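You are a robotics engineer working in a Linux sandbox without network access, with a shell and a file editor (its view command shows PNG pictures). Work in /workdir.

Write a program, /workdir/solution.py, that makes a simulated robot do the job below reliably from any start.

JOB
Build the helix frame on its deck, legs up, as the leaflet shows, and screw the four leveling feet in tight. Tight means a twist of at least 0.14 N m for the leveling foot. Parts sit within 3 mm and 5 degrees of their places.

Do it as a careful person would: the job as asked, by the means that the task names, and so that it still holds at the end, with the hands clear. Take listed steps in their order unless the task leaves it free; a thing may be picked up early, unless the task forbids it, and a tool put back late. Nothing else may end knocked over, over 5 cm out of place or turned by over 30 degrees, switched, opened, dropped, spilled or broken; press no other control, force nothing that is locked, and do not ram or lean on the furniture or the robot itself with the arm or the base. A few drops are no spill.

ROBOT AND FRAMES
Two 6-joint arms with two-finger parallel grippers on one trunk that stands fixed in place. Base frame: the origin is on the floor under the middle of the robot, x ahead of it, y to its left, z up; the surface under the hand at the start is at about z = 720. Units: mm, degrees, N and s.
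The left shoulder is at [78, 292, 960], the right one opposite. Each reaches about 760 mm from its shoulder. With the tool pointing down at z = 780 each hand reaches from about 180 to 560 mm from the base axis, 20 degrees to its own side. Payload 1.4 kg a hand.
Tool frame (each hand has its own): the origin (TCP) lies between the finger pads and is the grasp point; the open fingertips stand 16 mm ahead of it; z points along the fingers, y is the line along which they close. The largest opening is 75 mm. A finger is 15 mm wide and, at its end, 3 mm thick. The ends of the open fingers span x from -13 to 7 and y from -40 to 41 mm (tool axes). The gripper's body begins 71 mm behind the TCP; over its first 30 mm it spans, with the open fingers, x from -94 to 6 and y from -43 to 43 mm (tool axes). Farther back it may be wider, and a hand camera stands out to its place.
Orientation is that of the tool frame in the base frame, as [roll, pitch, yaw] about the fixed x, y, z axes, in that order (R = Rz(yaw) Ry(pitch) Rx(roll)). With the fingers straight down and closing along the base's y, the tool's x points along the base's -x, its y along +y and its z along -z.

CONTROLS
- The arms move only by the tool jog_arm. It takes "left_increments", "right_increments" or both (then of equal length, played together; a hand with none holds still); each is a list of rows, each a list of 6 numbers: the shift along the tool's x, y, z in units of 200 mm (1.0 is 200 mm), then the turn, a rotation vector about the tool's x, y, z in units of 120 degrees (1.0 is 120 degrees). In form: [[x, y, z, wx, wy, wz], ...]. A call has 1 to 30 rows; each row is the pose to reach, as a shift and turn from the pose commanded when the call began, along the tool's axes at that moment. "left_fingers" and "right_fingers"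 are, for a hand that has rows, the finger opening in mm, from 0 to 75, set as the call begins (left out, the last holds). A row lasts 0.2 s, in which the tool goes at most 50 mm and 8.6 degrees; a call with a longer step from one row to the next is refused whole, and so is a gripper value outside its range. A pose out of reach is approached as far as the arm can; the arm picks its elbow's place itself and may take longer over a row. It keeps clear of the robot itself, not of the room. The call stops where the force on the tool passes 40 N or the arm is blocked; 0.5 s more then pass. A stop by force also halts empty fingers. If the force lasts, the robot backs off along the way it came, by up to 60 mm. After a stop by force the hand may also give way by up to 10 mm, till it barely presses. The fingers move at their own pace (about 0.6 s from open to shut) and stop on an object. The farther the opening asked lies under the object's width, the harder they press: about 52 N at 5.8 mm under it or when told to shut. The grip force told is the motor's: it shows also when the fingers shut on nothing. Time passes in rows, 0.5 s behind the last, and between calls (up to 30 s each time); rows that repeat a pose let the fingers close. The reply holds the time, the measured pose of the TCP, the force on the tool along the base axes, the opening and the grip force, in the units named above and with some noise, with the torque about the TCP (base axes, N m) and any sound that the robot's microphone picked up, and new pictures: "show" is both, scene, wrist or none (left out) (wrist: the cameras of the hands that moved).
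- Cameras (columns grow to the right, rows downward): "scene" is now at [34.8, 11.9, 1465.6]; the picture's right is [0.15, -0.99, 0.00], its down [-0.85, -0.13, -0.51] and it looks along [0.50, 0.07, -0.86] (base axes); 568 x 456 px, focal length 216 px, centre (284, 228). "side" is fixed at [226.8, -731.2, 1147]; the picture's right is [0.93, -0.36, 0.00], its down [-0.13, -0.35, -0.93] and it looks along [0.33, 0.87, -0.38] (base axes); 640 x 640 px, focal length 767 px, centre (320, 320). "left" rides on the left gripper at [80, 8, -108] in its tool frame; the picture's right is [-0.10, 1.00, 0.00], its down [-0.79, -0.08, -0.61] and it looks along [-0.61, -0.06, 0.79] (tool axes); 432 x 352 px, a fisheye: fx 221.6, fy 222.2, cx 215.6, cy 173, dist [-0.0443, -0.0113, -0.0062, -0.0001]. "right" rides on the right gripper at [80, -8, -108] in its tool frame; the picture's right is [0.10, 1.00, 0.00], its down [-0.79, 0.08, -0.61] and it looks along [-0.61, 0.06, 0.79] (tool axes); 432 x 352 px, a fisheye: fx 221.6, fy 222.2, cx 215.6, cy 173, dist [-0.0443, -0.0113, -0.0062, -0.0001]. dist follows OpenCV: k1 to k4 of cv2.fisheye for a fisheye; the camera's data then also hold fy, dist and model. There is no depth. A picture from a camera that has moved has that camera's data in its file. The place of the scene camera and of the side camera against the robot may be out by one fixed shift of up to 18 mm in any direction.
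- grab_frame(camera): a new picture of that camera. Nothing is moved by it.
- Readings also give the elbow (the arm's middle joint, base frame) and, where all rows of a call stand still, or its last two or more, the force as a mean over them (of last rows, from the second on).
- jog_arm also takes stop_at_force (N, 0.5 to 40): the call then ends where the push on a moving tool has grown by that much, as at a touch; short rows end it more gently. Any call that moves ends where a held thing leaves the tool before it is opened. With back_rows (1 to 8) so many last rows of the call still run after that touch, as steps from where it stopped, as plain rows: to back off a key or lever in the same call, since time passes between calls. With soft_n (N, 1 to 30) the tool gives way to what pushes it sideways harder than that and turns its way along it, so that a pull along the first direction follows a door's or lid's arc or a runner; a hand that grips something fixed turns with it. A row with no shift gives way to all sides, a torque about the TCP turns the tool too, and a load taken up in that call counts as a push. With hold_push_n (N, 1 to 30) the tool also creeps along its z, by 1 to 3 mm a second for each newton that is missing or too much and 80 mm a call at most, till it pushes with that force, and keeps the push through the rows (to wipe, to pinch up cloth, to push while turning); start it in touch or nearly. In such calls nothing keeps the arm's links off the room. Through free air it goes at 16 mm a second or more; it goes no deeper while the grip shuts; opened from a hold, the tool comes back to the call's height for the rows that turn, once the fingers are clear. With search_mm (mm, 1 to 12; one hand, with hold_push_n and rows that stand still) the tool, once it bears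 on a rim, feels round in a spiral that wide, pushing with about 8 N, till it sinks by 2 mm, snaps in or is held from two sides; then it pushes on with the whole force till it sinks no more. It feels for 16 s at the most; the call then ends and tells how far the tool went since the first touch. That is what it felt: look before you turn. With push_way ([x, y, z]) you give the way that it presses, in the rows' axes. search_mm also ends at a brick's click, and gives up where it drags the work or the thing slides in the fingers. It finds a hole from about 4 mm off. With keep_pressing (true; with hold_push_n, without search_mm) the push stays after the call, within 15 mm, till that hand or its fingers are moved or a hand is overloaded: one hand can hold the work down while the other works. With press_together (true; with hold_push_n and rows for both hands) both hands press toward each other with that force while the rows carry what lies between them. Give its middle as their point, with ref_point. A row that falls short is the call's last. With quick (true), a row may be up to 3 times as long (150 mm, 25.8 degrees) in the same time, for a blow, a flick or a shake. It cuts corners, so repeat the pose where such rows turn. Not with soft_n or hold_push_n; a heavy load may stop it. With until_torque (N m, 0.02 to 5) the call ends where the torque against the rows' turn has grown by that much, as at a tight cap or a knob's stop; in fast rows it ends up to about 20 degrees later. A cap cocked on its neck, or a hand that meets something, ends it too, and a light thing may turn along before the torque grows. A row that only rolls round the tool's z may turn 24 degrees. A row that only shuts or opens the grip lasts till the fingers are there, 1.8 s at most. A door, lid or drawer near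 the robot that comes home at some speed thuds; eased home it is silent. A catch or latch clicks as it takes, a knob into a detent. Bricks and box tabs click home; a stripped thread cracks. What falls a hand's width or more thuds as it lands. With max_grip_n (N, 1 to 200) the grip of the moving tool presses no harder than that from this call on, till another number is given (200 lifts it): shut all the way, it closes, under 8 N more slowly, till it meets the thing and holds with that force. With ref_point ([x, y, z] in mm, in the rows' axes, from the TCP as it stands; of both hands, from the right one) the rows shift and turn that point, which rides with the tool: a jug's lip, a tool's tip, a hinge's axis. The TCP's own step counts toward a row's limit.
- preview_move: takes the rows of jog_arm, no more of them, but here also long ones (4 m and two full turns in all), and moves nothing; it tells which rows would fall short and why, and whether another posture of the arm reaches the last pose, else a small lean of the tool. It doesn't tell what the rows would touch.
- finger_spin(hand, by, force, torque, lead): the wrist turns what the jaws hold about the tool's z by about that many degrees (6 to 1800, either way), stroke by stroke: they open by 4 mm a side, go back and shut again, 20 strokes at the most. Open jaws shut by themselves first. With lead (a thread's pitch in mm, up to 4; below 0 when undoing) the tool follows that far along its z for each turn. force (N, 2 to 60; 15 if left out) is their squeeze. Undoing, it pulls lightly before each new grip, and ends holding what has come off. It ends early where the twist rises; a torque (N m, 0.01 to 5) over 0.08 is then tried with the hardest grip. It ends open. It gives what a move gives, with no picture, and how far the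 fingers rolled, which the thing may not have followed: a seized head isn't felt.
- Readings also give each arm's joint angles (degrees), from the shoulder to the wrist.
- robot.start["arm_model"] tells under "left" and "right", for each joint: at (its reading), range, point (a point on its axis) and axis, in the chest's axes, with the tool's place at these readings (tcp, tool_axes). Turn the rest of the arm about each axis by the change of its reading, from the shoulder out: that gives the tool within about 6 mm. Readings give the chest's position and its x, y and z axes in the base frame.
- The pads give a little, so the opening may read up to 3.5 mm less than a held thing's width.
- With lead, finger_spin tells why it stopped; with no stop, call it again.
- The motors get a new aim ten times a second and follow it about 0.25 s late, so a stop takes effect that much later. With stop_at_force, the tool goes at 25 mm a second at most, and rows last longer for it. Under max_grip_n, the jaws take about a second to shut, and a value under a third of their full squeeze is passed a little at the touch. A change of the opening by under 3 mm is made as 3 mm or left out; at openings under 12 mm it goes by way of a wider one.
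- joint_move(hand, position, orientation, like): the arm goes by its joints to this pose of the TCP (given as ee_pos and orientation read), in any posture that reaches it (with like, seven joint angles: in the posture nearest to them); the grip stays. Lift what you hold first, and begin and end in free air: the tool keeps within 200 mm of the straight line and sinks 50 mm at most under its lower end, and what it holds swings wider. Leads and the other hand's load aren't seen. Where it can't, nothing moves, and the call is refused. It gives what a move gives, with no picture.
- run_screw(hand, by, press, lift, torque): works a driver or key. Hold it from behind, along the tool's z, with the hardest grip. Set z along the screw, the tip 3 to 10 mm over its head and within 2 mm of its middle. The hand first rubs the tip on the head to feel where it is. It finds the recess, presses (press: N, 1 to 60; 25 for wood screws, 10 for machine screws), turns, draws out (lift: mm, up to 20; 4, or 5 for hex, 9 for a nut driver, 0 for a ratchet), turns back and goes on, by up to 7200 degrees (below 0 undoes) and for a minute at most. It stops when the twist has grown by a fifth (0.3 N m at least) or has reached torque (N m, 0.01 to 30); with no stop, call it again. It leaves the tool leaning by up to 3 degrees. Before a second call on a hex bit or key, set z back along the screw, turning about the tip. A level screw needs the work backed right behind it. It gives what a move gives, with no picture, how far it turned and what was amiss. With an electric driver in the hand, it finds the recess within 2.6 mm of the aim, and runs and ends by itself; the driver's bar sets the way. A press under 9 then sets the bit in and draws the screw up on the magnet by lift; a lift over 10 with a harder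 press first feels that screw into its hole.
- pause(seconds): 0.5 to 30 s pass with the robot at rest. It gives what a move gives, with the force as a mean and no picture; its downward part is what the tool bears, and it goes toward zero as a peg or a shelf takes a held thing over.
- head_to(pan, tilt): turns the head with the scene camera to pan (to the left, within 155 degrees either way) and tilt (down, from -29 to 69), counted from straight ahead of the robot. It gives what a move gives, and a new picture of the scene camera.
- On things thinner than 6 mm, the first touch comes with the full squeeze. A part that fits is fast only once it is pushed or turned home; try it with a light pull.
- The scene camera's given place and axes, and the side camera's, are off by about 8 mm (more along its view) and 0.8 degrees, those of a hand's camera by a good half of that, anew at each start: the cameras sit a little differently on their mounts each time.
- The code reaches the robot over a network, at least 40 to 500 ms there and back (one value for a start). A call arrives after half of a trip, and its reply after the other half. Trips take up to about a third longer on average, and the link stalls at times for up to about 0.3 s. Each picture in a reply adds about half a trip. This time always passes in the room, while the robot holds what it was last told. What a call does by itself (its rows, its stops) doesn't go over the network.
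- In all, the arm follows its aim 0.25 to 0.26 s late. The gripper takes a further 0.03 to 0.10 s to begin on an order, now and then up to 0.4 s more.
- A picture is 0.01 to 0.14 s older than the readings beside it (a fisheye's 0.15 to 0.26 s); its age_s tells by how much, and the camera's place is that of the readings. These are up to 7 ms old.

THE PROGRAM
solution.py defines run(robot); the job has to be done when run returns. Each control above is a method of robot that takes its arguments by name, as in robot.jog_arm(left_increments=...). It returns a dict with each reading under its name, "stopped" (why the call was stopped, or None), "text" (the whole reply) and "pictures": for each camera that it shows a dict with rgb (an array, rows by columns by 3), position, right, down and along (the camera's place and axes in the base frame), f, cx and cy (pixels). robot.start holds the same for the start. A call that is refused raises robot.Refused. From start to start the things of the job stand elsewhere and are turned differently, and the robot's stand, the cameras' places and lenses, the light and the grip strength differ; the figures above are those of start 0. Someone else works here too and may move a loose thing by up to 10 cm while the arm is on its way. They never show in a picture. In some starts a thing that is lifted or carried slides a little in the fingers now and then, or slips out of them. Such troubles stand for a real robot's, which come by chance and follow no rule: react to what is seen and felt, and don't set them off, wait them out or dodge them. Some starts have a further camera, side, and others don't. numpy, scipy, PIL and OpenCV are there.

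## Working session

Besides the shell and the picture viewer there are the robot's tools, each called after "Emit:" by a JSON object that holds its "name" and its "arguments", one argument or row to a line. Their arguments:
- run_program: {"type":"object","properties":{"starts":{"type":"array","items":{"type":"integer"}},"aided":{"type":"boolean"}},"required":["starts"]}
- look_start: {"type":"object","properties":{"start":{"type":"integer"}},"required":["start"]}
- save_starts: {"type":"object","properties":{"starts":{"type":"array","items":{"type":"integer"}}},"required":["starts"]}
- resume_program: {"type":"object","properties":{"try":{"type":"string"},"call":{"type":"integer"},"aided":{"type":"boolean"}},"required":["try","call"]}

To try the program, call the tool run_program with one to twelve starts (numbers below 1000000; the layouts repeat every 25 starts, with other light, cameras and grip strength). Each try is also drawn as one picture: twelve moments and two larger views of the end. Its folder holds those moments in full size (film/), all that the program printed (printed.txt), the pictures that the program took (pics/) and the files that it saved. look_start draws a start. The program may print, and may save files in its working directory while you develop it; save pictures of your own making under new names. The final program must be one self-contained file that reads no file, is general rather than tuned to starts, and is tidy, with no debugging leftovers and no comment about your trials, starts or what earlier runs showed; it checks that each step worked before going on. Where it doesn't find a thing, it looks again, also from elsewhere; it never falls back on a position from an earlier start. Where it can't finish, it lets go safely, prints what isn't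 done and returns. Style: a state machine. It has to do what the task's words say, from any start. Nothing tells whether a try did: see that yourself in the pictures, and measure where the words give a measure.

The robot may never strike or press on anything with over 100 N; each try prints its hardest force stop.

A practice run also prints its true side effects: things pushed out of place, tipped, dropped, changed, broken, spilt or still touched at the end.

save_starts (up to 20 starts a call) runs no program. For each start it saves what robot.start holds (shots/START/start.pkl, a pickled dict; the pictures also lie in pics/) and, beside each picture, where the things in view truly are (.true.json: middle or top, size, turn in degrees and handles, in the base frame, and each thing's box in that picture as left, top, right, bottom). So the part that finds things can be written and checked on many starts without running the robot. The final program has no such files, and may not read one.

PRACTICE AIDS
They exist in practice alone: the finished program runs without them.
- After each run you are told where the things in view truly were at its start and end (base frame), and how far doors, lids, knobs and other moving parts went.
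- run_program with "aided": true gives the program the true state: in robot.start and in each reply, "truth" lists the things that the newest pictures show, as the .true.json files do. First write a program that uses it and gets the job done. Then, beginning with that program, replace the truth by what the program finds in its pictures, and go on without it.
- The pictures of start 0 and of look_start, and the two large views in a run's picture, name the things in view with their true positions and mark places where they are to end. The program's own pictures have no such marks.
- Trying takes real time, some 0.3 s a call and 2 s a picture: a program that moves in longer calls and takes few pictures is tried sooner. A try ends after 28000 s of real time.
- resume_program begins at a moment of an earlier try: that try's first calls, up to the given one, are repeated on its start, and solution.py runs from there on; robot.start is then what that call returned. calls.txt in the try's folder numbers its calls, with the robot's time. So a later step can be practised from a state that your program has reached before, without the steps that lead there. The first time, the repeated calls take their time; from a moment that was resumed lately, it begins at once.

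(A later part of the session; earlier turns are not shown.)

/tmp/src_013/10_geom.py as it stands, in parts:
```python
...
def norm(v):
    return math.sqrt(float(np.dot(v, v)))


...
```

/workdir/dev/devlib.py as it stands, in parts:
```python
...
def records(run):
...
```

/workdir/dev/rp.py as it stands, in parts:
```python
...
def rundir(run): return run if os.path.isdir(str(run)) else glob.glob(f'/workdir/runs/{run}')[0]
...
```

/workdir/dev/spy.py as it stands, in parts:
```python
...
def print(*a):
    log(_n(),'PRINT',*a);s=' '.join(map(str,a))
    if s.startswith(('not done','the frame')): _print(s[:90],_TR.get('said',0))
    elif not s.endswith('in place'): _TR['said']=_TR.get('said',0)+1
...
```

```bash
cd /workdir/dev; sed -n 331,640p src/90_job.py
```

```text
        def goal():
            return world.pose(part) @ kind.grasps[route.grasp]

        self.park(other(hand))
        self.travel(hand, shift(z=kind.lift) @ planned, kind.openings[route.grasp], True)
        if not self.sight(hand, part):
            return self.look_again
        if max(map(norm, gap(planned, goal()).reshape(2, 3))) > 9:
            raise Setback(f"the {part.kind} lies otherwise than thought", self.choose)
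        arm.settle(goal(), show=True)
        self.look(hand, {} if part.kind == "foot" else {part: np.array(IN_BERTH[part.kind]) / 2})
        miss, part.origin = norm(gap(arm.tool, goal())[:3]), world.pose(part)
        if miss > 1.8 and arm.reach(goal(), 2.5, 2) > 4.5 or not self.clasp(hand, part, route.grasp):
            arm.grip(kind.openings[route.grasp])
            arm.slide(shift(z=kind.lift) @ arm.tool)
            self.shun(part, route.grasp)
            raise Setback(f"the fingers missed the {part.kind}", self.choose)
        arm.slide(shift(z=kind.lift) @ arm.tool, 6)
        self.check_grip(hand)
        return self.carry_on

    @staticmethod
    def shun(part, grasp):
        grasps = KINDS[part.kind].grasps
        unlike = np.linalg.norm((grasps - grasps[grasp]) * (2, 2, 2, 0.04), axis=(1, 2))
        part.shunned = part.shunned + 6 * np.exp(-unlike ** 2 / 2)

    def look_again(self):
        """Looks from elsewhere for a part that wasn't seen where it should be."""
        part, hand = self.route.part, self.route.hand
        place = self.world.pose(part)
        for yaw in (30, -30):
            self.travel(hand, self.planner.vantage(hand, place[:3, 3], 230, yaw), 75, True)
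            if self.sight(hand, part):
                self.shun(part, self.route.grasp)
                raise Setback(f"the {part.kind} is hard to see", self.choose)
        self.no_feet += [place] * (part.kind == "foot")
        self.leave(part)
        part.lost = True
        raise Setback(f"the {part.kind} is not where it was", self.survey)

    def carry_on(self):
        route = self.route
        if route.rest is not None:
            return self.set_down
        kind, part = KINDS[route.part.kind], route.part
        if route.stop >= len(kind.seats):
            like = self.planner.puts(part.parent, part, route.stop, self.planner.relief(), inv(part.pose)[None])[1][0]
            route.rest = shift(z=-1.5) @ self.world.frame("deck") @ kind.stands[route.stop - len(kind.seats)] @ kind.turns[like]
            return self.set_down
        return self.hand_over if route.passed and route.part.parent == route.hand else self.bring

    def set_down(self):
        """Lays the held part down in the pose that the route names."""
        part, lift = self.route.part, KINDS[self.route.part.kind].lift
        arm, goal = self.arms[part.parent], self.route.rest @ inv(part.pose)
        self.travel(arm.hand, shift(z=lift) @ goal, show=True)
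        self.look(arm.hand)
        arm.settle(goal, 4)
        arm.grip(part.width + 14)
        self.leave(part)
        arm.slide(shift(z=lift) @ arm.tool)
        self.feet_seen &= part.kind != "foot"
        raise Setback(f"the {part.kind} is laid down to be taken anew", self.choose)

    def put_back(self):
        self.route.rest = self.route.part.origin
        return self.set_down

    def hand_over(self):
        world, route, part = self.world, self.route, self.route.part
        kind, giver = KINDS[part.kind], part.parent
        taker = other(giver)
        arm, given = self.arms[taker], inv(part.pose)
        gets = self.planner.puts(taker, part, route.stop, self.planner.relief())[0] - kind.costs
        _, _, grasp = self.planner.pair(kind, given[None], [part.width], np.zeros(1), gets)
        place = None if grasp is None else self.planner.meeting(part, giver, given, kind.grasps[grasp])
        if place is None:
            raise Setback(f"the {part.kind} can't be handed over", self.put_back)
        self.park(taker)
        self.travel(giver, place @ given)
        self.arms[giver].settle(place @ given)
        self.check_grip(giver)

        def goal(back):
            return world.pose(part) @ kind.grasps[grasp] @ shift(z=-back)

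        opening = kind.openings[grasp] + 10
        self.travel(taker, goal(STAND_OFF), opening, True)
        for back, slack, cameras in ((32, 7, [taker, "scene"]), (0, 2, [taker])):
            doubt = np.array([1, 1, 1, 0.3, 0.3, 0.3]) * slack
            fit = world.accept(world.measure([self.view(camera) for camera in cameras], {part: doubt}, slack > 3))
            if fit.share[part] < 0.45:
                arm.slide(goal(STAND_OFF))
                raise Setback(f"the other hand doesn't see the {part.kind}", self.hand_over)
            arm.settle(goal(back), show=back > 0)
        if not self.clasp(taker, part, grasp):
            arm.grip(opening)
            arm.slide(goal(STAND_OFF))
            raise Setback(f"the other hand missed the {part.kind}", self.hand_over)
        self.arms[giver].grip(self.arms[giver].opening + 18)
        self.arms[giver].slide(self.arms[giver].tool @ shift(z=-STAND_OFF))
        self.park(giver)
        return self.bring

    def bring(self):
        """Carries the part to just over its seat, and measures how it lies in the fingers."""
        world, route, part = self.world, self.route, self.route.part
        hand, kind = part.parent, KINDS[part.kind]
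        score, like = self.planner.puts(hand, part, route.stop, self.planner.relief(), inv(part.pose)[None])
        if score[0] < NEVER / 2:
            raise Setback(f"the {part.kind} can't be seated as it lies in the fingers",
                          self.put_back if part.kind == "foot" else self.hand_over)
        self.like, before = kind.turns[like[0]], part.pose
        self.park(other(hand))
        self.travel(hand, shift(z=kind.lift) @ world.frame("deck") @ self.seat_pose(part, route.stop) @ inv(part.pose), show=True)
        self.check_hold(part, True)
        if max(map(norm, gap(before, part.pose).reshape(2, 3))) > 6:
            raise Setback(f"the {part.kind} has slid in the fingers", self.bring)
        return self.seat

    def seat(self):
        """Lowers the part, feeling its way past each ledge on which it may catch."""
        part = self.route.part
        arm, steps = self.arms[part.parent], ledges(part.kind, self.route.stop)
        arm.reach(self.over_seat(steps[0][1], steps[0][0] + 10), 2.5, 2, show=True)
        self.check_hold(part, False)
        home = all(self.pass_ledge(level, offset) for level, offset in steps)
        if home:
            self.shake(arm.line(self.over_seat(np.zeros(3), -6), 2.5))
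        self.world.loosen("deck", (1.5, 1.5, 0.4))
        self.look(arm.hand)
        if home and self.height() < max(3.5, 0.4 * steps[-1][0]):
            return self.let_go
        arm.slide(shift(z=KINDS[part.kind].lift - self.height()) @ arm.tool, 4)
        self.check_grip(arm.hand)
        raise Setback(f"the {part.kind} didn't go home", self.bring)

    def over_seat(self, offset, height, yaw=0.0):
        """The tool's pose at which the held part is this far beside and above its seat."""
        part = self.route.part
        place = shift(*offset + height * EZ) @ self.seat_pose(part, self.route.stop) @ turn(z=yaw)
        return self.world.frame("deck") @ place @ inv(part.pose)

    def height(self):
        return self.misfit(self.route.part, self.route.stop)[:, 2].max()

    def shake(self, poses):
        arm = self.arms[self.route.part.parent]
        poses = poses + poses[-1:] * (len(poses) % 2)
        arm.play(arm.shaken(poses + poses[-1:], [1.6] * len(poses) + [0]))
        self.check_grip(arm.hand)

    def pass_ledge(self, level, offset):
        """Goes down past a ledge: straight, then rubbing in a spiral or hopping to where the opening is likeliest."""
        part, seat = self.route.part, self.route.stop
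        arm = self.arms[part.parent]
        if self.height() > level + 12:
            arm.reach(self.over_seat(offset, level + 9), 2.5, 2, show=True)
            self.look(arm.hand)
        if self.height() > level - 4:
            self.shake([self.over_seat(offset, h) for h in np.arange(min(self.height(), level + 5), level - 8.1, -1.1)])
        chances = np.exp(-(PROBES ** 2).sum(1) / 6)
        aim = bias = np.zeros(3)
        for attempt in range(8):
            top = self.height()
            if top < level - 3.5:
                return True
            if attempt % 3 == 0 and part.kind != "foot":
                turns = zip(np.linspace(2, 5, 23), np.arange(23) * 0.8 + attempt)
                self.shake([self.over_seat(offset + radius * np.array([math.cos(a), math.sin(a), 0]), top - 3.5, 0.6 * math.sin(2.3 * a))
                            for radius, a in turns] + [self.over_seat(offset, h) for h in np.linspace(top - 4, level - 8, 5)])
                continue
            landed = self.misfit(part, seat).mean(0) * (1, 1, 0) - offset
            chances = chances * (1 - 0.7 * np.exp(-((PROBES - landed) ** 2).sum(1) / 2.5))
            bias, aim = np.clip(bias + 0.3 * (aim - landed), -3, 3), PROBES[chances.argmax()]
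            arm.settle(self.over_seat(offset + aim + bias, top + 5), show=attempt % 3 == 1)
            if attempt % 3 == 1:
                self.world.loosen("deck", (1.5, 1.5, 0.4))
                self.check_hold(part, False)
            self.shake([self.over_seat(offset + aim + bias, h) for h in np.arange(top + 4, level - 7.1, -1.1)])
        return self.height() < level - 3.5

    def let_go(self):
        """Opens the fingers, draws back and checks that the part stands in its seat."""
        world, route, part = self.world, self.route, self.route.part
        arm, kind = self.arms[part.parent], KINDS[part.kind]
        arm.relax()
        arm.grip(part.width + 16)
        part.parent, part.pose, part.seat = "deck", self.seat_pose(part, route.stop), route.stop
        part.shunned, route.hand = 0.0, arm.hand
        arm.slide(shift(z=kind.lift) @ arm.tool, show=True)
        world.loosen("deck", (1, 1, 0.3))
        if not self.sight(arm.hand, part):
            return self.look_again
        if abs(self.misfit(part, route.stop)).max() > 4:
            raise Setback(f"the {part.kind} isn't home", self.choose)
        if part.kind != "leg":
            part.pose = self.seat_pose(part, route.stop)
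        if route.stop != route.seat:
            return self.choose
        return self.screw if part.kind == "foot" else self.tick

    def tick(self):
        self.route.part.done, self.setbacks = True, 0
        print(f"{self.route.part.kind} {self.route.seat + 1} is in place")
        return self.choose

    # ------------------------------------------------------------ screwing

    def screw(self):
        """Brings a hand over a foot that stands in its leg."""
        foot = self.route.part
        hand, tilt, yaws = self.planner.stroke(foot)
        if hand is None:
            raise Setback("no hand can turn the foot", self.survey)
        self.turner = Turner(self.arms[hand], foot, self.leg_in(foot.seat), tilt, yaws)
        self.park(other(hand))
        self.travel(hand, self.turner.tool(40), 50, True)
        if not self.look(hand, {self.turner.leg: IN_SEAT["leg"]}).sound:
            raise Setback("the deck is not where it was", self.survey)
        self.arms[hand].settle(self.turner.tool(6))
        return self.spin

    def regrip(self, yaw, force):
        turner, arm = self.turner, self.turner.arm
        turner.go_back(yaw)
        self.world.loosen("deck", (1, 1, 0.3))
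        self.look(arm.hand, {turner.leg: np.array(IN_SEAT["leg"]) / 2})
        if norm(gap(arm.tool, turner.tool())[:3]) > 2:
            arm.reach(turner.tool(), 2, 2)
        arm.grip(0, max_grip_n=force)
        self.wind(0)

    def wind(self, by):
        turner = self.turner
        if by:
            turner.turn(by)
        if not turner.grips:
            turner.release()
            turner.arm.slide(shift(z=45) @ turner.arm.tool)
            self.world.loosen("deck", (4, 4, 1))
            raise Setback("the fingers are off the foot", self.screw)

    def spin(self):
        """One stroke with a light grip, which slips when the foot is snug; near the thread's end in small steps."""
        turner, foot, snug = self.turner, self.turner.foot, False
        if foot.turned > 2.5 * TURNS:
            raise Setback("the foot doesn't get tight", self.give_up)
        self.regrip(turner.yaws[0], 15)
        while turner.yaw > turner.yaws[-1] + 6 and not snug:
            by = min(np.clip(TURNS - 100 - foot.turned, 12, 120), turner.yaw - turner.yaws[-1])
            self.wind(by)
            snug = turner.strain > 0.11 + 0.003 * turner.tilt
            turner.idling += [turner.strain + np.median(turner.idling)] * (not snug)
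        turner.release()
        return self.tighten if snug else self.spin

    def tighten(self):
        """Turns on with a hard grip, in steps that the wrist's give takes up, till the twist is ample."""
        turner, foot, felt = self.turner, self.turner.foot, 0.0
        self.regrip(turner.yaws[len(turner.yaws) // 4], 55)
        last = max(turner.yaw - 40, turner.yaws[-1])
        while turner.yaw > last and felt < 0.45:
            self.wind(2.5)
            felt = felt + turner.strain - 0.15 if turner.strain > 0.15 else 0.0
        turner.release()
        if felt < 0.45:
            return self.spin
        turner.arm.slide(shift(z=45) @ turner.arm.tool, show=True)
        foot.pose = shift(z=-THREAD) @ self.seat_pose(foot, foot.seat)
        self.world.loosen("deck", (3, 3, 1))
        seen = self.sight(turner.arm.hand, foot)
        if foot.turned < TURNS - 150 and not (seen and self.misfit(foot, foot.seat)[0, 2] < 2.5 - THREAD):
            raise Setback("the foot is stiff, but not down", self.screw)
        return self.tick

    # ------------------------------------------------------------ mishaps and the end

    def recover(self):
        """Lifts the hands clear and looks everything over again."""
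        for hand, arm in self.arms.items():
            if arm.tool[2, 3] < 930:
                arm.slide(shift(z=50) @ arm.tool, fingers=None if self.world.held(hand) else max(arm.opening, 30))
        return self.survey

    def give_up(self):
        return self.put_back if any(self.world.held(hand) for hand in HANDS) else self.finish

    def finish(self):
        for hand in HANDS:
            self.park(hand)
        return self.report

    def report(self):
        missing = {name: len(kind.seats) - sum(part.done for part in self.parts(name)) for name, kind in KINDS.items()}
        undone = ", ".join(f"{count} x {name}" for name, count in missing.items() if count)
        print(f"not done: {undone}" if undone else "the frame is built and its feet are tight")


def run(robot):
    Job(robot).run()
```

```bash
cd /workdir/runs; for s in 57 60 67; do echo "=== $s"; grep -E "PRINT|  ! " 016_start$s/log.txt | cut -c1-170 | head -50; done; cat /workdir/dev/spy.py; cat /workdir/dev/rp.py
```

```text
=== 57
36 PRINT long joist 3 is in place
53 PRINT long joist 1 is in place
71 PRINT long joist 2 is in place
88 PRINT cross joist 3 is in place
104 PRINT cross joist 1 is in place
121 PRINT cross joist 2 is in place
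137 PRINT leg 2 is in place
151 PRINT leg 1 is in place
165 PRINT leg 3 is in place
179 PRINT leg 4 is in place
192 PRINT the foot is laid down to be taken anew
198 PRINT the foot is hard to see
200 PRINT the foot is hard to see
205 PRINT the fingers missed the foot
211 PRINT the fingers missed the foot
212 PRINT the foot lies otherwise than thought
214 PRINT the foot is hard to see
216 PRINT the foot is hard to see
217 PRINT the foot lies otherwise than thought
222 PRINT the fingers missed the foot
223 PRINT the foot lies otherwise than thought
225 PRINT the foot is hard to see
226 PRINT the foot lies otherwise than thought
227 PRINT not done: 4 x foot
=== 60
40 PRINT long joist 2 is in place
42 PRINT the long joist lies otherwise than thought
68 PRINT the long joist didn't go home
70 PRINT the long joist has slid in the fingers
83 PRINT long joist 1 is in place
101 PRINT long joist 3 is in place
117 PRINT cross joist 3 is in place
133 PRINT cross joist 2 is in place
149 PRINT cross joist 1 is in place
165 PRINT leg 4 is in place
179 PRINT leg 1 is in place
193 PRINT leg 2 is in place
208 PRINT leg 3 is in place
221 PRINT the foot is laid down to be taken anew
235 PRINT the foot is laid down to be taken anew
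240 PRINT the foot lies otherwise than thought
241 PRINT the foot lies otherwise than thought
247 PRINT the fingers missed the foot
253 PRINT the fingers missed the foot
259 PRINT the fingers missed the foot
265 PRINT the fingers missed the foot
266 PRINT the foot lies otherwise than thought
267 PRINT the foot lies otherwise than thought
274 PRINT the fingers missed the foot
284 PRINT the foot is laid down to be taken anew
294 PRINT the fingers missed the foot
295 PRINT not done: 4 x foot
=== 67
36 PRINT long joist 1 is in place
49 PRINT long joist 2 is in place
67 PRINT the long joist isn't home
74 PRINT the long joist has slid in the fingers
86 PRINT long joist 3 is in place
96 PRINT the cross joist is laid down to be taken anew
113 PRINT cross joist 1 is in place
133 PRINT cross joist 2 is in place
151 PRINT cross joist 3 is in place
168 PRINT leg 3 is in place
184 PRINT leg 4 is in place
199 PRINT leg 1 is in place
214 PRINT leg 2 is in place
222   ! jog_arm stopped in row 3 (right hand): the held thing left the tool; the commanded pose is now the measured one ['stopped in row 3 (right hand): the held thing le
224 PRINT the fingers missed the foot
229 PRINT the foot is not where it was
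254 PRINT the foot is laid down to be taken anew
265 PRINT the fingers missed the foot
272 PRINT the fingers missed the foot
274 PRINT the foot is hard to see
275 PRINT the foot lies otherwise than thought
276 PRINT the foot lies otherwise than thought
282 PRINT the fingers missed the foot
284 PRINT the foot is hard to see
290 PRINT the fingers missed the foot
297 PRINT the fingers missed the foot
298 PRINT the foot lies otherwise than thought
299 PRINT not done: 4 x foot
# dev only: logging wrappers
import sys as _sys, traceback as _tb
_J=[None]
def _n(): return getattr(_J[0].robot,'n',0)
def _f(a): return '['+' '.join(f'{v:.1f}' for v in np.ravel(a))+']'
_NAMES={'long joist':'long joist','cross joist':'cross joist','leg':'frame leg','foot':'leveling foot'}
_MID={'long joist':-23.5,'cross joist':-20,'leg':-50,'foot':-6}
_TR={}
def _truth(part):
    """error of the estimate against the truth, relative to the deck"""
    tr=_TR.get('last');dk=_TR.get('deck')
    if not tr or not dk or part.kind not in _NAMES: return ''
    W=_J[0].world;D=planar(*dk['centre'][:2],720,dk['yaw']);E=W.frame('deck')
    if abs(wrap(yaw_of(D)-yaw_of(E)))>90: D=D@turn(z=180)
    P=D@inv(E)@W.pose(part);c=carry(P,(0,0,_MID[part.kind]))
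    ts=[t for t in tr if t['name']==_NAMES[part.kind]]
    if not ts: return 'T none'
    t=min(ts,key=lambda t:norm(c-t['centre']))
    return f"T est-true {_f(c-t['centre'])} z{t['centre'][2]:.0f} tilt {t['tilt']}/{np.degrees(np.arccos(np.clip(P[2,2],-1,1))):.0f}"
class Recorder2(Recorder):
    def __getattr__(self,name):
        c=Recorder.__getattr__(self,name)
        def call(**k):
            r=c(**k)
            if r.get('truth') and r.get('pictures'):
                _TR['last']=r['truth']
                for t in r['truth']:
                    if t['name']=='frame deck': _TR['deck']=t
            for p in (r.get('pictures') or {}).values(): p['call']=self.n
            if 'clock' in r: _TR['clock']=r['clock']
            extra=[l for l in r.get('text','').split('\n') if l and not l.startswith(('left','right','clock','chest','head'))]
            if name!='grab_frame' and (extra or r.get('stopped')): log(self.n,'  !',name,r.get('stopped'),str(extra)[:300])
            return r
        return call
def _wrap_state(name):
    o=getattr(Job,name)
    def f(self):
        r=self.route;log(_n(),f"== {name} t={_TR.get('clock',0):.0f}",'' if r is None or name in('choose','survey') else f'{r.part.kind} {r.hand} seat {r.seat} stop {r.stop} passed {r.passed} score {r.score:.1f} grasp {_f(KINDS[r.part.kind].grasps[r.grasp][:3,2:].T)}' if name=='take' else '')
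        return o(self)
    f.__name__=name;setattr(Job,name,f)
for _s in STATES_LOGGED if 'STATES_LOGGED' in globals() else 'survey turn_head find_feet draw_deck choose take hand_over bring seat let_go screw tighten look_again put_back recover give_up finish search set_down inspect'.split():
    if hasattr(Job,_s): _wrap_state(_s)
_oo=World.measure;_oa=World.accept
_OBS=None if globals().get('OFFLINE') else open('obs.stream','wb')
_ov=World.view
def _view(self,reply,camera):
    v=_ov(self,reply,camera);v.call=reply['pictures'][camera].get('call',0);return v
World.view=_view
def _measure(self,views,free=None,wide=False):
    if _OBS:
        _pk.dump(dict(n=_n(),mean=self.mean,cov=self.cov.astype(np.float32),angles=self.angles,openings=self.openings,wide=wide,items=[(i.kind,i.parent,i.pose,i.seat,i.lost) for i in self.items],
            views=[(v.camera,v.call) for v in views],free={self.items.index(i):s for i,s in (free or {}).items()},scene=self.scene_camera),_OBS);_OBS.flush()
    f=_oo(self,views,free,wide);f.free=free;f.wide=wide;f.prev=_TR.get('prev');_TR['prev']=(_n(),[round(f.amount[i]) for i in free or {}]);return f
def _accept(self,f):
    views,free=f.views,f.free
    h=views[0].camera;b=inv(self.frame('deck'))@self.frame(h+' camera');old={i:i.pose for i in free or {}}
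    _oa(self,f)
    log(_n(),'look',h[0],'+'*(len(views)-1),'W'*f.wide,'ok' if f.sound else 'UNSOUND','%.2f/%d'%f.support(view=0),'inn',_f(gap(b,inv(self.frame('deck'))@self.frame(h+' camera'))),
        *[f'| {i.kind} {f.share[i]:.2f}/{f.amount[i]:.0f} d{_f(gap(np.eye(4),inv(old[i])@i.pose))} {_truth(i)}' for i in free or {}],*([f'vs {_TR["prev"][1]}' if not f.wide else f'vs {f.prev[1]}'] if free and _TR['prev'][0]==_n() and (f.prev or [0])[0]==_n() or free and not f.wide and _TR['prev'][1]!=[round(f.amount[i]) for i in free] else []))
    return f
World.measure=_measure;World.accept=_accept
_om=Job.move_foot
def _move_foot(self,foot,pose):
    b=self.world.pose(foot);_om(self,foot,pose);log(_n(),'  foot moved',_f(gap(b,self.world.pose(foot))),_truth(foot))
Job.move_foot=_move_foot
_of=fit_foot
def fit_foot(*a):
    p,s=_of(*a);log('    fit_foot',len(a[0]),'%.2f'%s,'' if p is None else _f(p[:3,2:].T));return p,s
_omi=Job.misfit;_LM=[None]
def _misfit(self,part,seat):
    m=_omi(self,part,seat)
    if _LM[0]!=(_n(),_f(m)):
        _LM[0]=(_n(),_f(m));log(_n(),'  misfit',_f(m),'F',_f(self.arms[part.parent].reply[part.parent+'_contact_force']) if part.parent in HANDS else '')
    return m
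Job.misfit=_misfit
_oc=Job.clasp
def _clasp(self,hand,part,grasp):
    e=gap(self.world.pose(part)@KINDS[part.kind].grasps[grasp],self.arms[hand].tool);ok=_oc(self,hand,part,grasp);log(_n(),'  clasp',ok,self.arms[hand].opening,'err',_f(e));return ok
Job.clasp=_clasp
_ot=Arm.torque;_LT=[None]
def _torque(self,point):
    t=_ot(self,point)
    if _LT[0]!=_n(): _LT[0]=_n();log(_n(),'  torque %.2f'%t,int(_J[0].route.part.turned),'lag6 %.1f'%(self.aim-self.angles)[5],'F',_f(self.reply[self.hand+'_contact_force']),self.opening)
    return t
Arm.torque=_torque
_ost=Planner.stroke
def _stroke(self,foot):
    r=_ost(self,foot);log('  stroke',r[0],r[1],r[2][:1],r[2][-1:]);return r
Planner.stroke=_stroke
_op=Planner.pull
def _pull(self):
    r=_op(self);log('  pull',self.edge,_f(self.world.frame('deck')[:2,3]),'%.1f'%yaw_of(self.world.frame('deck')),_f(r));return r
Planner.pull=_pull
_print=print
def print(*a):
    log(_n(),'PRINT',*a);s=' '.join(map(str,a))
    if s.startswith(('not done','the frame')): _print(s[:90],_TR.get('said',0))
    elif not s.endswith('in place'): _TR['said']=_TR.get('said',0)+1
_ol=locate
def locate(view,base,items):
    r=_ol(view,base,items);log('  locate',base,'%.2f'%r[1]);return r
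_oi=Job.__init__
def _init(self,robot): _J[0]=self;_oi(self,robot)
Job.__init__=_init
def run(robot):
    try: Job(Recorder2(robot) if not globals().get('OFFLINE') else robot).run()
    except Exception as e:
        if globals().get('OFFLINE'): raise
        log(_tb.format_exc());_print('CRASH',repr(e)[:150])
"""replays a run with its own solution.py and stores the state before every observe in RUN/obs.pkl;
   load(run) gives (R, obs); state(R,o) rebuilds a World of the present source for one of them."""
from devlib import *
import copy
class Done(Exception): pass
class Fake:
    class Refused(Exception): pass
    def __init__(s,R): s.R=R;s.start=R[0][2];s.n=0
    def __getattr__(s,name):
        def call(**k):
            s.n+=1
            if s.n>=len(s.R) or s.R[s.n][0]!=name: raise Done(f'{s.n} {name}')
            return dict(s.R[s.n][2])
        return call
def rundir(run): return run if os.path.isdir(str(run)) else glob.glob(f'/workdir/runs/{run}')[0]
def make(run):
    d=rundir(run);R=records(d);g={'OFFLINE':True,'__name__':'sol'};exec(compile(open(d+'/solution.py').read(),'sol','exec'),g)
    g['log']=lambda *a:None;g['_print']=lambda *a:None;robot=Fake(R);obs=[];W=g['World'];oo=W.observe;ov=W.view
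    def view(self,reply,camera):
        v=ov(self,reply,camera);v.call=next(i for i in range(robot.n,-1,-1) if camera in (R[i][2].get('pictures') or {}) and R[i][2]['pictures'][camera] is reply['pictures'][camera]);return v
    def observe(self,views,free=None,wide=False):
        obs.append(dict(n=robot.n,mean=self.mean.copy(),cov=self.cov.copy(),angles=dict(self.angles),openings=dict(self.openings),wide=wide,
            items=[(i.kind,i.parent,i.pose.copy(),i.seat,i.lost) for i in self.items],views=[(v.camera,v.call) for v in views],
            free={self.items.index(i):s for i,s in (free or {}).items()},scene=self.scene_camera))
        return oo(self,views,free,wide)
    W.observe=observe;W.view=view
    try: g['run'](robot)
    except Done as e: print('replay ended',e)
    pickle.dump(obs,open(d+'/obs.pkl','wb'))
def load(run):
    d=rundir(run)
    if os.path.exists(d+'/obs.stream'):
        O=[];f=open(d+'/obs.stream','rb')
        while True:
            try: O.append(pickle.load(f));O[-1]['cov']=O[-1]['cov'].astype(float)
            except Exception: return records(d),O
    if not os.path.exists(d+'/obs.pkl'): make(run)
    return records(d),pickle.load(open(d+'/obs.pkl','rb'))
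def state(R,o):
    W=World(R[0][2]);W.mean,W.cov,W.angles,W.openings,W.scene_camera=o['mean'].copy(),o['cov'].copy(),dict(o['angles']),dict(o['openings']),o['scene']
    for k,p,pose,seat,lost in o['items']:
        sh=DECK if k=='deck' else {'joist rack':JOIST_RACK,'leg rack':LEG_RACK}[p] if k=='rack' else KINDS[k].shape
        it=Item(k,sh,p,pose.copy());it.seat,it.lost=seat,lost;W.items.append(it)
    return W,[W.view(R[c][2],cam) for cam,c in o['views']],{W.items[i]:s for i,s in o['free'].items()}
def redo(R,o):
    W,V,F=state(R,o);old=W.accept(W.measure(V,F,o['wide']));return W,old,F
load=functools.lru_cache(None)(load)
def show(pairs,sc=2,cols=3,crop=None):
    ims=[]
    for run,n in [(r,n) for r,ns in pairs for n in ns]:
        R,O=load(run)
        o=next(o for o in O if o['n']==n);W,V,F=state(R,o)
        keep={i:i.pose for i in F};fit=W.measure(V,F,o['wide'])
        for i,p in keep.items(): i.pose=p
        im=overlay(fit,0,sc)
        if crop and F:
            i=list(F)[0];c=(V[0].pixels(carry(W.pose(i),(0,0,-25 if i.kind=='leg' else 0)))*sc).astype(int);im=cv2.getRectSubPix(im,(crop,crop),(float(c[0]),float(c[1])))
        cv2.putText(im,str(n),(5,20),0,.7,(0,255,255),2);ims.append(im)
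    sheet(ims,cols)
if __name__=='__main__':
    for r in sys.argv[1:]: make(r)
```

```bash
cd /workdir/dev; cat rec.py; cat v1.py; cat mock.py | head -220; wc -l mock.py
```

```text
import pickle as _pk, time as _tm
class Recorder:
    """dev only: logs every call and reply"""
    def __init__(self, robot):
        self._r=robot; self.start=robot.start; self.Refused=robot.Refused; self.f=open('rec.pkl','wb'); self.n=0
        _pk.dump(('start',{},self.slim(robot.start)),self.f); self.f.flush()
    def slim(self,r):
        r=dict(r)
        if r.get('pictures'):
            r['pictures']={c:dict(p,rgb=cv2.imencode('.png',np.ascontiguousarray(p['rgb']))[1]) for c,p in r['pictures'].items()}
        return r
    def __getattr__(self,name):
        def call(**k):
            r=getattr(self._r,name)(**k); self.n+=1
            _pk.dump((name,k,self.slim(r)),self.f); self.f.flush(); return r
        return call
_LOG=open('log.txt','a') if not globals().get('OFFLINE') else None
def log(*a):
    np.set_printoptions(precision=2,suppress=True,linewidth=200)
    _LOG.write(" ".join(map(str,a))+"\n");_LOG.flush()
"""python3 v1.py run:call[:k] ... -> overlays of the k-th fit at each call, and the plain picture"""
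from rp import *
ims=[];sc=2
for a in sys.argv[1:]:
    run,n,*k=a.split(':');R,O=load(run if '_' in run else f'016_start{run}');os_=[o for o in O if o['n']==int(n)]
    if k==['p']: o=os_[0];ims.append(cv2.resize(R[o['views'][0][1]][2]['pictures'][o['views'][0][0]]['rgb'][:,:,::-1],None,fx=sc,fy=sc,interpolation=cv2.INTER_CUBIC));continue
    o=os_[int(k[0]) if k else 0];W,V,F=state(R,o);fit=W.measure(V,F,o['wide']);im=overlay(fit,0,sc);cv2.putText(im,a,(5,20),0,.7,(0,255,255),2);ims.append(im)
sheet(ims,2)
"""kinematic mock: perfect arms and perfect sight; checks row limits and collisions.  python3 mock.py LAYOUTS"""
from devlib import *
import devlib,time,types,traceback,t15
G=devlib.__dict__
class Mock:
    class Refused(Exception): pass
    def __init__(s,n):
        s.start=pickle.load(open(f'/workdir/shots/{n}/start.pkl','rb'));s.layout=n
        s.ch={h:Chain(s.start['arm_model'][h],np.array(s.start['chest position'])) for h in HANDS}
        s.q={h:np.array(s.start[h+'_joint angles'])[JOINTS] for h in HANDS};s.op={h:75. for h in HANDS}
        s.P={h:s.ch[h].pose(s.q[h]) for h in HANDS};s.t=0;s.n=0;s.turned=0;s.tq=0;s.state='';s.hits={};s.pics=0
    def reply(s,show=None):
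        r={'stopped':None,'text':'','clock':s.t,'pictures':{}};s.n+=1;s.t+=.8
        for h in HANDS:
            P=s.P[h];r.update({h+'_ee_pos':P[:3,3],h+'_orientation':to_euler(P[:3,:3]),h+'_joint angles':np.insert(s.q[h],2,0),h+'_opening':s.op[h],h+'_torque':[0,0,s.tq],h+'_contact_force':np.zeros(3),h+'_grasp_force':0})
        return r
    def check(s,h,qs):
        W=s.job.world
        if not s.job.planner.fences: return
        part=s.job.route.part if s.job.route else None
        R=s.job.planner.relief([part])
        for q in qs:
            T=W.tool(h,q);pts=carry(T,hand_points(s.op[h]));a=R.above(pts,-2).min()
            if a<-1 and s.state!='draw_deck' and (s.caller=='travel' or s.state not in('seat','let_go') and a<-4): s.hits[s.state+' hand']=min(s.hits.get(s.state+' hand',0),round(a))
            held=W.held(h)
            if held and s.caller=='travel':
                a=R.above(carry(T@held.pose,held.shape.skin),-2).min()
                if a<3: s.hits[s.state+' part']=min(s.hits.get(s.state+' part',9),round(a))
            o=other(h);d=cKDTree(carry(W.tool(o,s.q[o]),hand_points(s.op[o]))).query(pts)[0].min()
            if d<15 and s.caller=='travel': s.hits[s.state+' arms']=min(s.hits.get(s.state+' arms',99),round(d))
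    def joint_move(s,hand,position,orientation,like):
        s.q[hand]=np.array(like)[JOINTS];s.P[hand]=s.ch[hand].pose(s.q[hand]);s.t+=1;return s.reply()
    def grab_frame(s,camera): s.pics+=1;return s.reply()
    def head_to(s,**k): return s.reply()
    def pause(s,seconds): s.t+=seconds;return s.reply()
    def jog_arm(s,quick=False,show=None,**k):
        f=sys._getframe(2);s.caller=f.f_code.co_name;s.pics+=bool(show)
        for h in HANDS:
            rows=k.get(h+'_increments')
            if rows is None: continue
            assert 1<=len(rows)<=30
            P0=s.P[h];last=P0;qs=[]
            if h+'_fingers' in k:
                o=k[h+'_fingers'];assert 0<=o<=75,o
                if o==0:
                    part=s.job.route.part if s.job.route else None
                    if s.state=='draw_deck': o=9
                    else:
                        kind=KINDS[part.kind];T=inv(s.job.world.pose(part))@s.job.world.tool(h)
                        o=(kind.widths[np.linalg.norm(kind.grasps-T,axis=(1,2)).argmin()] or 28)-1
                s.op[h]=o
            for r in rows:
                P=P0@rigid(rot(np.array(r[3:])*120),np.array(r[:3])*200);g=gap(last,P);m=3 if quick else 1
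                assert norm(g[:3])<=50*m and norm(g[3:])<=8.6*m,g
                if s.state=='screw' and s.op[h]<35: s.turned-=g[5]
                last=P;q,sp=s.ch[h].solve(P);qs.append(q);s.t+=.2
                if sp<0 or (q<s.ch[h].limits[:,0]).any() or (q>s.ch[h].limits[:,1]).any(): s.hits[s.state+' limit']=s.hits.get(s.state+' limit',0)+1
            s.check(h,qs[::2]);s.q[h]=qs[-1];s.P[h]=last
            s.tq=.6 if s.state=='screw' and s.turned>1440 and s.op[h]<35 else 0
        return s.reply()
def patch():
    def view(self,reply,camera): return types.SimpleNamespace(camera=camera,pose=self.frame(camera+' camera'))
    def measure(self,views,free=None,wide=False):
        return types.SimpleNamespace(sound=True,views=views,share=collections.defaultdict(lambda:1.),amount=collections.defaultdict(lambda:300.))
    World.view=view;World.measure=measure;World.accept=lambda s,f:f
    def locate(view,base,items,*a):
        W=M[0].job.world
        if M[0].n>20: return W.frame(base),1.
        return dict(zip(BASES,t15.truth_frames(M[0].layout)))[base],1.
    G['locate']=locate;G['table_edge']=lambda v,d:t15.EDGE[M[0].layout]
    def feet():
        W=M[0].job.world;F=M[0].job.parts('foot')
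        if F: M[0].feet=[W.pose(f) for f in F if f.seat is None and f.parent not in HANDS] or M[0].feet
        else: M[0].feet=getattr(M[0],'feet',None) or t15.true_feet(M[0].layout)
        return M[0].feet
    G['dark_spots']=lambda v,r,c:[p[:3,3] for p in feet()]
    def lying(v,r,c,sp):
        P=min(feet(),key=lambda p:norm(p[:3,3]-c)).copy();t=np.degrees(np.arccos(P[2,2].clip(-1,1)))
        if 100<t<115:
            P=aligned(P,unit(unit(P[:3,2]*(1,1,0))-.07*EZ));P[:3,3]=resting(r)(P[None,:3,3],P[None,:3,2])[0][0]
        return P,1.
    G['fit_lying_foot']=lying
    G['fit_foot']=lambda v,c,a,*r:(aligned(shift(*c),a),1.)
    for name in 'survey find_feet draw_deck choose take hand_over bring seat let_go screw finish set_down inspect search'.split():
        if hasattr(Job,name):
            def wrapit(o,name):
                def f(self):
                    M[0].state=name;M[0].turned=0
                    if name=='take': r=self.route;M[0].txt+=f" {r.part.kind[0] if r.part.kind!='leg' else 'g'}{r.hand[0].upper()}{'t' if r.rest is not None else 'p' if r.passed else 'r' if r.stop!=r.seat else ''}{r.score:.0f}"
                    return o(self)
                return f
            setattr(Job,name,wrapit(getattr(Job,name),name))
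M=[None]
if __name__=='__main__':
    patch()
    for n in map(int,sys.argv[1:]):
        m=M[0]=Mock(n);m.txt='';said=[];G['print']=lambda *a:said.append(' '.join(map(str,a)))
        t=time.process_time();m.job=Job(m)
        try: m.job.run()
        except Exception: said.append(traceback.format_exc()[-900:])
        sys.stdout.write(f"{n} t={m.t:.0f} calls={m.n} pics={m.pics} cpu={time.process_time()-t:.0f}{m.txt} {m.hits} {[x for x in said if not x.endswith(('in place','anew')) and not x.startswith(BASES) and 'is built' not in x][:4]}\n");sys.stdout.flush()
101 mock.py
```

```bash
cd /workdir/runs; awk '$1>=180 || /fit_foot/' 016_start57/log.txt | awk 'f||/^180/{f=1;print}' | cut -c1-200 | grep -v "^    fit_foot 4\|^    fit_foot 7" | head -120
```

```text
180 look r  W ok 0.86/1236 inn [-1.4 -0.8 0.8 -0.0 -0.0 0.1]
181 look r  W ok 0.87/871 inn [-0.3 -0.0 1.0 0.1 -0.1 0.2]
182 look r  W ok 0.96/539 inn [-0.6 -0.4 0.6 -0.0 0.3 0.2]
183 look r  W ok 0.93/866 inn [0.3 0.1 0.4 -0.1 0.1 -0.0]
183 == choose t=538 
183 == take t=538 foot right seat None stop None passed False score 2.6 grasp [0.5 0.5 -0.7 -8.8 -8.8 10.3]
184 look r   ok 0.77/649 inn [0.8 -0.2 0.3 0.0 -0.1 -0.2]
    fit_foot 1 0.89 [0.4 0.6 0.7 367.5 -273.8 743.3]
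    fit_foot 1 0.88 [0.4 0.6 0.7 366.7 -274.2 743.4]
    fit_foot 3 1.03 [0.4 0.6 0.7 366.9 -273.8 743.6]
184   foot moved [0.1 -0.3 1.8 0.9 0.1 -0.6] T est-true [-2.4 -0.7 2.4] z737 tilt 47/46
185 look r   ok 0.76/508 inn [0.2 0.1 0.0 0.1 0.0 0.1]
187   clasp True 27.2 err [0.1 0.1 0.4 0.0 0.1 -0.1]
188 == set_down t=569 
189 look r   ok 0.87/338 inn [0.1 0.7 0.1 0.1 0.1 -0.0]
192 PRINT the foot is laid down to be taken anew
192 == choose t=581 
192 == find_feet t=581 
193 look r  W ok 0.86/1217 inn [0.6 -0.0 0.2 0.2 -0.1 -0.2]
194 look r  W ok 0.85/854 inn [-0.3 -0.2 0.8 0.2 -0.1 0.1]
195 look r  W ok 0.96/541 inn [-0.6 -0.7 0.5 -0.0 0.2 0.2]
196 look r  W ok 0.92/866 inn [0.2 -0.1 0.4 -0.1 0.1 -0.0]
196 == choose t=590 
196 == take t=590 foot right seat None stop None passed False score 2.6 grasp [1.0 0.0 0.0 -16.0 0.0 -1.5]
197 look r   ok 0.82/1250 inn [-0.7 0.4 -0.2 0.1 -0.2 -0.3]
    fit_foot 1 0.75 [1.0 -0.2 -0.0 349.1 -183.3 783.8]
    fit_foot 1 0.77 [1.0 -0.1 -0.1 349.5 -181.9 783.9]
197 == look_again t=610 
198 look r   ok 0.83/1155 inn [-0.5 0.1 0.1 0.1 -0.4 -0.3]
    fit_foot 1 0.91 [1.0 0.2 -0.1 355.0 -183.1 784.3]
    fit_foot 1 0.87 [1.0 0.1 -0.1 356.0 -183.0 783.2]
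    fit_foot 3 0.74 [1.0 0.1 -0.0 356.8 -184.6 782.6]
198   foot moved [0.4 1.8 0.6 -0.1 -0.7 -3.5] T est-true [-80.5 169.6 43.9] z739 tilt 0/93
198 PRINT the foot is hard to see
198 == choose t=613 
198 == take t=613 foot right seat None stop None passed False score 2.4 grasp [0.5 0.9 -0.0 -4.2 -10.3 -6.0]
199 look r   ok 0.76/766 inn [1.2 0.0 0.8 0.1 0.2 0.0]
    fit_foot 1 0.62 [-0.7 0.7 -0.2 354.6 -195.0 779.1]
    fit_foot 1 0.73 [0.0 -0.1 -1.0 372.5 -169.6 776.8]
199 == look_again t=633 
200 look r   ok 0.84/1240 inn [-1.0 0.2 0.5 0.1 -0.2 -0.2]
    fit_foot 1 0.93 [1.0 0.1 -0.1 354.7 -183.5 784.2]
    fit_foot 1 0.94 [1.0 0.1 -0.1 354.6 -183.6 784.4]
    fit_foot 3 0.75 [1.0 0.1 -0.1 355.6 -183.4 783.4]
200   foot moved [-1.1 1.0 0.8 -0.1 2.0 1.8] T est-true [-81.6 170.4 44.9] z739 tilt 0/94
200 PRINT the foot is hard to see
200 == choose t=636 
200 == take t=636 foot right seat None stop None passed False score 2.4 grasp [0.7 0.7 -0.0 -8.8 -6.7 -6.0]
201 look r   ok 0.82/1054 inn [2.5 0.4 -0.1 0.1 0.3 -0.2]
    fit_foot 1 1.01 [1.0 0.1 -0.1 356.8 -178.9 784.3]
    fit_foot 1 0.99 [1.0 0.1 -0.1 357.4 -179.1 784.2]
    fit_foot 3 0.85 [1.0 0.1 -0.1 357.1 -181.8 782.0]
201   foot moved [1.6 1.4 -1.5 -0.2 -1.1 -4.4] T est-true [-80.0 172.0 43.3] z739 tilt 0/93
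202 look r   ok 0.74/828 inn [1.0 -0.5 -0.4 0.1 0.2 -0.0]
203   clasp False 0.0 err [-0.9 0.3 -1.1 0.0 0.1 -0.1]
205 PRINT the fingers missed the foot
205 == choose t=670 
205 == take t=670 foot right seat None stop None passed False score 2.4 grasp [1.0 -0.3 -0.0 -11.0 1.4 -6.0]
207 look r   ok 0.80/756 inn [-1.2 -0.4 -0.5 0.1 -0.2 -0.2]
    fit_foot 1 1.08 [1.0 0.1 -0.1 359.5 -181.3 784.0]
    fit_foot 1 1.06 [1.0 -0.0 -0.0 360.7 -182.6 783.9]
    fit_foot 3 0.86 [1.0 0.1 -0.1 358.4 -181.3 783.4]
207   foot moved [2.3 0.5 2.1 -0.1 2.7 0.1] T est-true [-77.7 172.6 45.7] z739 tilt 0/96
208 look r   ok 0.80/696 inn [-0.3 -0.3 -0.8 -0.1 -0.2 -0.0]
209   clasp False 0.0 err [-0.4 0.9 -1.4 -0.0 0.2 0.3]
211 PRINT the fingers missed the foot
211 == choose t=705 
211 == take t=705 foot right seat None stop None passed False score 0.5 grasp [0.9 0.5 0.0 -13.9 -8.0 -1.5]
212 look r   ok 0.81/1336 inn [-1.0 0.7 1.7 0.4 -0.2 0.2]
    fit_foot 1 0.81 [0.9 0.0 0.4 352.8 -183.9 784.8]
    fit_foot 1 0.81 [-1.0 -0.1 -0.1 342.1 -185.2 783.4]
    fit_foot 2 0.54 [1.0 0.0 -0.0 351.9 -183.2 782.9]
212   foot moved [-6.3 -2.3 0.8 1.5 -32.7 -2.7] T est-true [-83.7 170.6 43.1] z739 tilt 0/63
212 PRINT the foot lies otherwise than thought
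212 == choose t=726 
212 == take t=726 foot right seat 1 stop 1 passed False score 10.0 grasp [0.8 0.4 -0.5 -8.9 -5.1 4.2]
213 look r   ok 0.82/1250 inn [0.9 -0.9 -0.3 -0.1 -0.1 -0.3]
    fit_foot 1 0.71 [1.0 0.1 -0.1 348.8 -185.5 782.1]
    fit_foot 1 0.73 [-1.0 0.0 -0.1 338.6 -185.4 783.1]
213 == look_again t=734 
214 look r   ok 0.84/1201 inn [-1.4 0.0 0.1 0.0 -0.2 -0.1]
    fit_foot 1 0.89 [1.0 0.2 -0.1 355.0 -181.6 784.2]
    fit_foot 1 0.88 [1.0 0.2 -0.1 354.6 -182.0 784.2]
    fit_foot 2 0.71 [1.0 0.2 -0.1 353.2 -182.3 783.0]
214   foot moved [0.1 1.5 -1.8 -4.2 30.9 8.2] T est-true [-84.0 171.2 44.4] z739 tilt 0/94
214 PRINT the foot is hard to see
214 == choose t=736 
214 == take t=736 foot right seat None stop None passed False score 1.8 grasp [1.0 -0.0 -0.0 -11.0 1.5 -6.0]
215 look r   ok 0.78/777 inn [-1.2 -1.7 0.4 -0.0 0.0 0.1]
    fit_foot 1 0.47 [0.7 0.2 0.7 350.4 -189.7 781.2]
    fit_foot 1 0.53 [0.7 0.3 0.7 351.9 -196.3 771.2]
215 == look_again t=758 
216 look r   ok 0.84/1244 inn [-0.5 -0.1 0.9 0.1 -0.4 -0.2]
    fit_foot 1 0.90 [1.0 0.2 -0.1 354.6 -181.7 784.2]
    fit_foot 1 0.90 [1.0 0.2 -0.1 354.3 -182.2 784.3]
    fit_foot 3 0.75 [1.0 0.2 -0.1 353.7 -182.2 784.3]
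216   foot moved [0.3 0.3 1.3 0.1 -0.7 0.5] T est-true [-83.8 171.5 45.7] z739 tilt 0/94
216 PRINT the foot is hard to see
216 == choose t=765 
216 == take t=765 foot right seat None stop None passed False score -0.4 grasp [0.9 0.5 -0.0 -8.8 -6.8 -6.0]
217 look r   ok 0.80/766 inn [-0.4 0.7 0.1 -0.1 -0.1 0.3]
    fit_foot 1 0.91 [1.0 0.1 -0.1 362.4 -190.1 781.8]
    fit_foot 1 0.92 [1.0 0.0 -0.1 363.6 -192.7 782.3]
    fit_foot 3 0.53 [-0.0 0.6 -0.8 366.5 -192.4 781.3]
217   foot moved [9.8 -10.5 -2.0 -1.0 2.7 -8.5] T est-true [-74.0 161.7 44.0] z739 tilt 0/97
217 PRINT the foot lies otherwise than thought
217 == choose t=784 
217 == take t=784 foot right seat None stop None passed False score -0.4 grasp [0.9 0.5 -0.0 -8.8 -6.8 -6.0]
218 look r   ok 0.78/766 inn [-0.1 0.2 0.2 0.0 0.1 0.1]
    fit_foot 1 0.92 [1.0 0.0 -0.1 364.0 -194.7 784.2]
    fit_foot 1 0.89 [1.0 0.1 -0.1 363.3 -192.8 782.0]
    fit_foot 2 0.91 [1.0 0.0 -0.1 363.5 -194.5 784.0]
218   foot moved [-0.1 -1.8 1.7 0.2 -0.5 1.9] T est-true [-74.1 159.8 45.6] z739 tilt 0/96
219 look r   ok 0.80/547 inn [-0.1 0.4 -0.1 0.1 -0.1 0.1]
220   clasp False 0.0 err [0.1 -0.3 -0.9 -0.1 0.0 0.0]
222 PRINT the fingers missed the foot
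222 == choose t=815 
222 == take t=815 foot right seat None stop None passed False score -1.7 grasp [0.9 0.5 0.0 -13.9 -8.0 -1.5]
223 look r   ok 0.83/1354 inn [-0.6 -0.3 0.7 0.1 -0.1 0.2]
    fit_foot 1 0.65 [0.2 -0.2 -0.9 364.8 -198.2 777.4]
```

```bash
cd /workdir/dev; cat > tf.py <<'E'
"""python3 tf.py RUN first last : true feet over calls"""
from rp import *
R=records(rundir(sys.argv[1] if '_' in sys.argv[1] else '016_start'+sys.argv[1]));a,b=int(sys.argv[2]),int(sys.argv[3]);last=[]
name=sys.argv[4] if len(sys.argv)>4 else 'leveling foot'
known=[]
for n in range(a,min(b+1,len(R))):
    tr=R[n][2].get('truth')
    if not tr or not R[n][2].get('pictures'): continue
    for t in tr:
        if t['name']==name:
            k=(tuple(np.round(t['centre']).astype(int)),t['tilt'],round(t['yaw']))
            if not any(norm(np.subtract(k[0],q[0]))<2 and abs(k[1]-q[1])<3 for q in known): known.append(k);print(n,R[n][0],*[int(v) for v in k[0]],'tilt',k[1],'yaw',k[2])
E
python3 tf.py 57 0 230; echo; python3 tf.py 60 0 300; echo; python3 tf.py 67 0 300
```

```text
0 start 433 -360 739 tilt 0 yaw 123
0 start 367 -282 737 tilt 47 yaw 177
0 start 495 -332 739 tilt 0 yaw -84
0 start 555 -273 739 tilt 0 yaw -56
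189 jog_arm 339 -489 774 tilt 51 yaw 132
193 jog_arm 337 -485 731 tilt 48 yaw 133

0 start 276 -321 739 tilt 0 yaw 100
0 start 358 -293 735 tilt 164 yaw 23
0 start 427 -396 739 tilt 0 yaw -51
0 start 483 -389 737 tilt 48 yaw 48
214 jog_arm 355 -292 735 tilt 163 yaw 25
218 jog_arm 351 -302 783 tilt 102 yaw -83
222 jog_arm 335 -288 733 tilt 180 yaw -144
227 jog_arm 336 -286 733 tilt 180 yaw -145
232 jog_arm 352 -301 776 tilt 112 yaw 108
236 jog_arm 330 -286 733 tilt 180 yaw 73
243 jog_arm 334 -284 733 tilt 180 yaw 73
248 jog_arm 336 -281 733 tilt 180 yaw 74
249 jog_arm 340 -278 733 tilt 179 yaw 75
255 jog_arm 352 -277 736 tilt 154 yaw 46
260 jog_arm 349 -277 733 tilt 180 yaw 48
261 jog_arm 363 -273 733 tilt 180 yaw 47
266 jog_arm 365 -272 733 tilt 180 yaw 47
269 jog_arm 370 -271 735 tilt 159 yaw 49
275 jog_arm 365 -270 733 tilt 180 yaw 45
276 jog_arm 368 -269 733 tilt 179 yaw 45
281 jog_arm 347 -303 771 tilt 106 yaw -72

0 start 439 -236 733 tilt 180 yaw 153
0 start 456 -363 739 tilt 0 yaw -77
0 start 352 -207 733 tilt 180 yaw 27
0 start 529 -273 739 tilt 0 yaw -114
220 jog_arm 432 -237 733 tilt 180 yaw 152
225 jog_arm 357 -239 733 tilt 180 yaw -120
246 jog_arm 350 -204 735 tilt 168 yaw 26
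251 jog_arm 428 -269 790 tilt 101 yaw -167
255 jog_arm 425 -233 733 tilt 180 yaw -136
260 jog_arm 362 -239 735 tilt 160 yaw -119
266 jog_arm 357 -234 733 tilt 180 yaw -124
267 jog_arm 353 -228 736 tilt 156 yaw -127
273 jog_arm 356 -241 774 tilt 178 yaw -157
274 jog_arm 353 -199 731 tilt 47 yaw 170
275 jog_arm 450 -216 733 tilt 180 yaw -137
278 jog_arm 455 -217 735 tilt 165 yaw -138
283 jog_arm 455 -212 733 tilt 180 yaw -137
286 jog_arm 463 -214 736 tilt 159 yaw -145
291 jog_arm 462 -209 733 tilt 180 yaw -156
292 jog_arm 468 -206 735 tilt 167 yaw -160
298 jog_arm 464 -201 733 tilt 180 yaw -154
```

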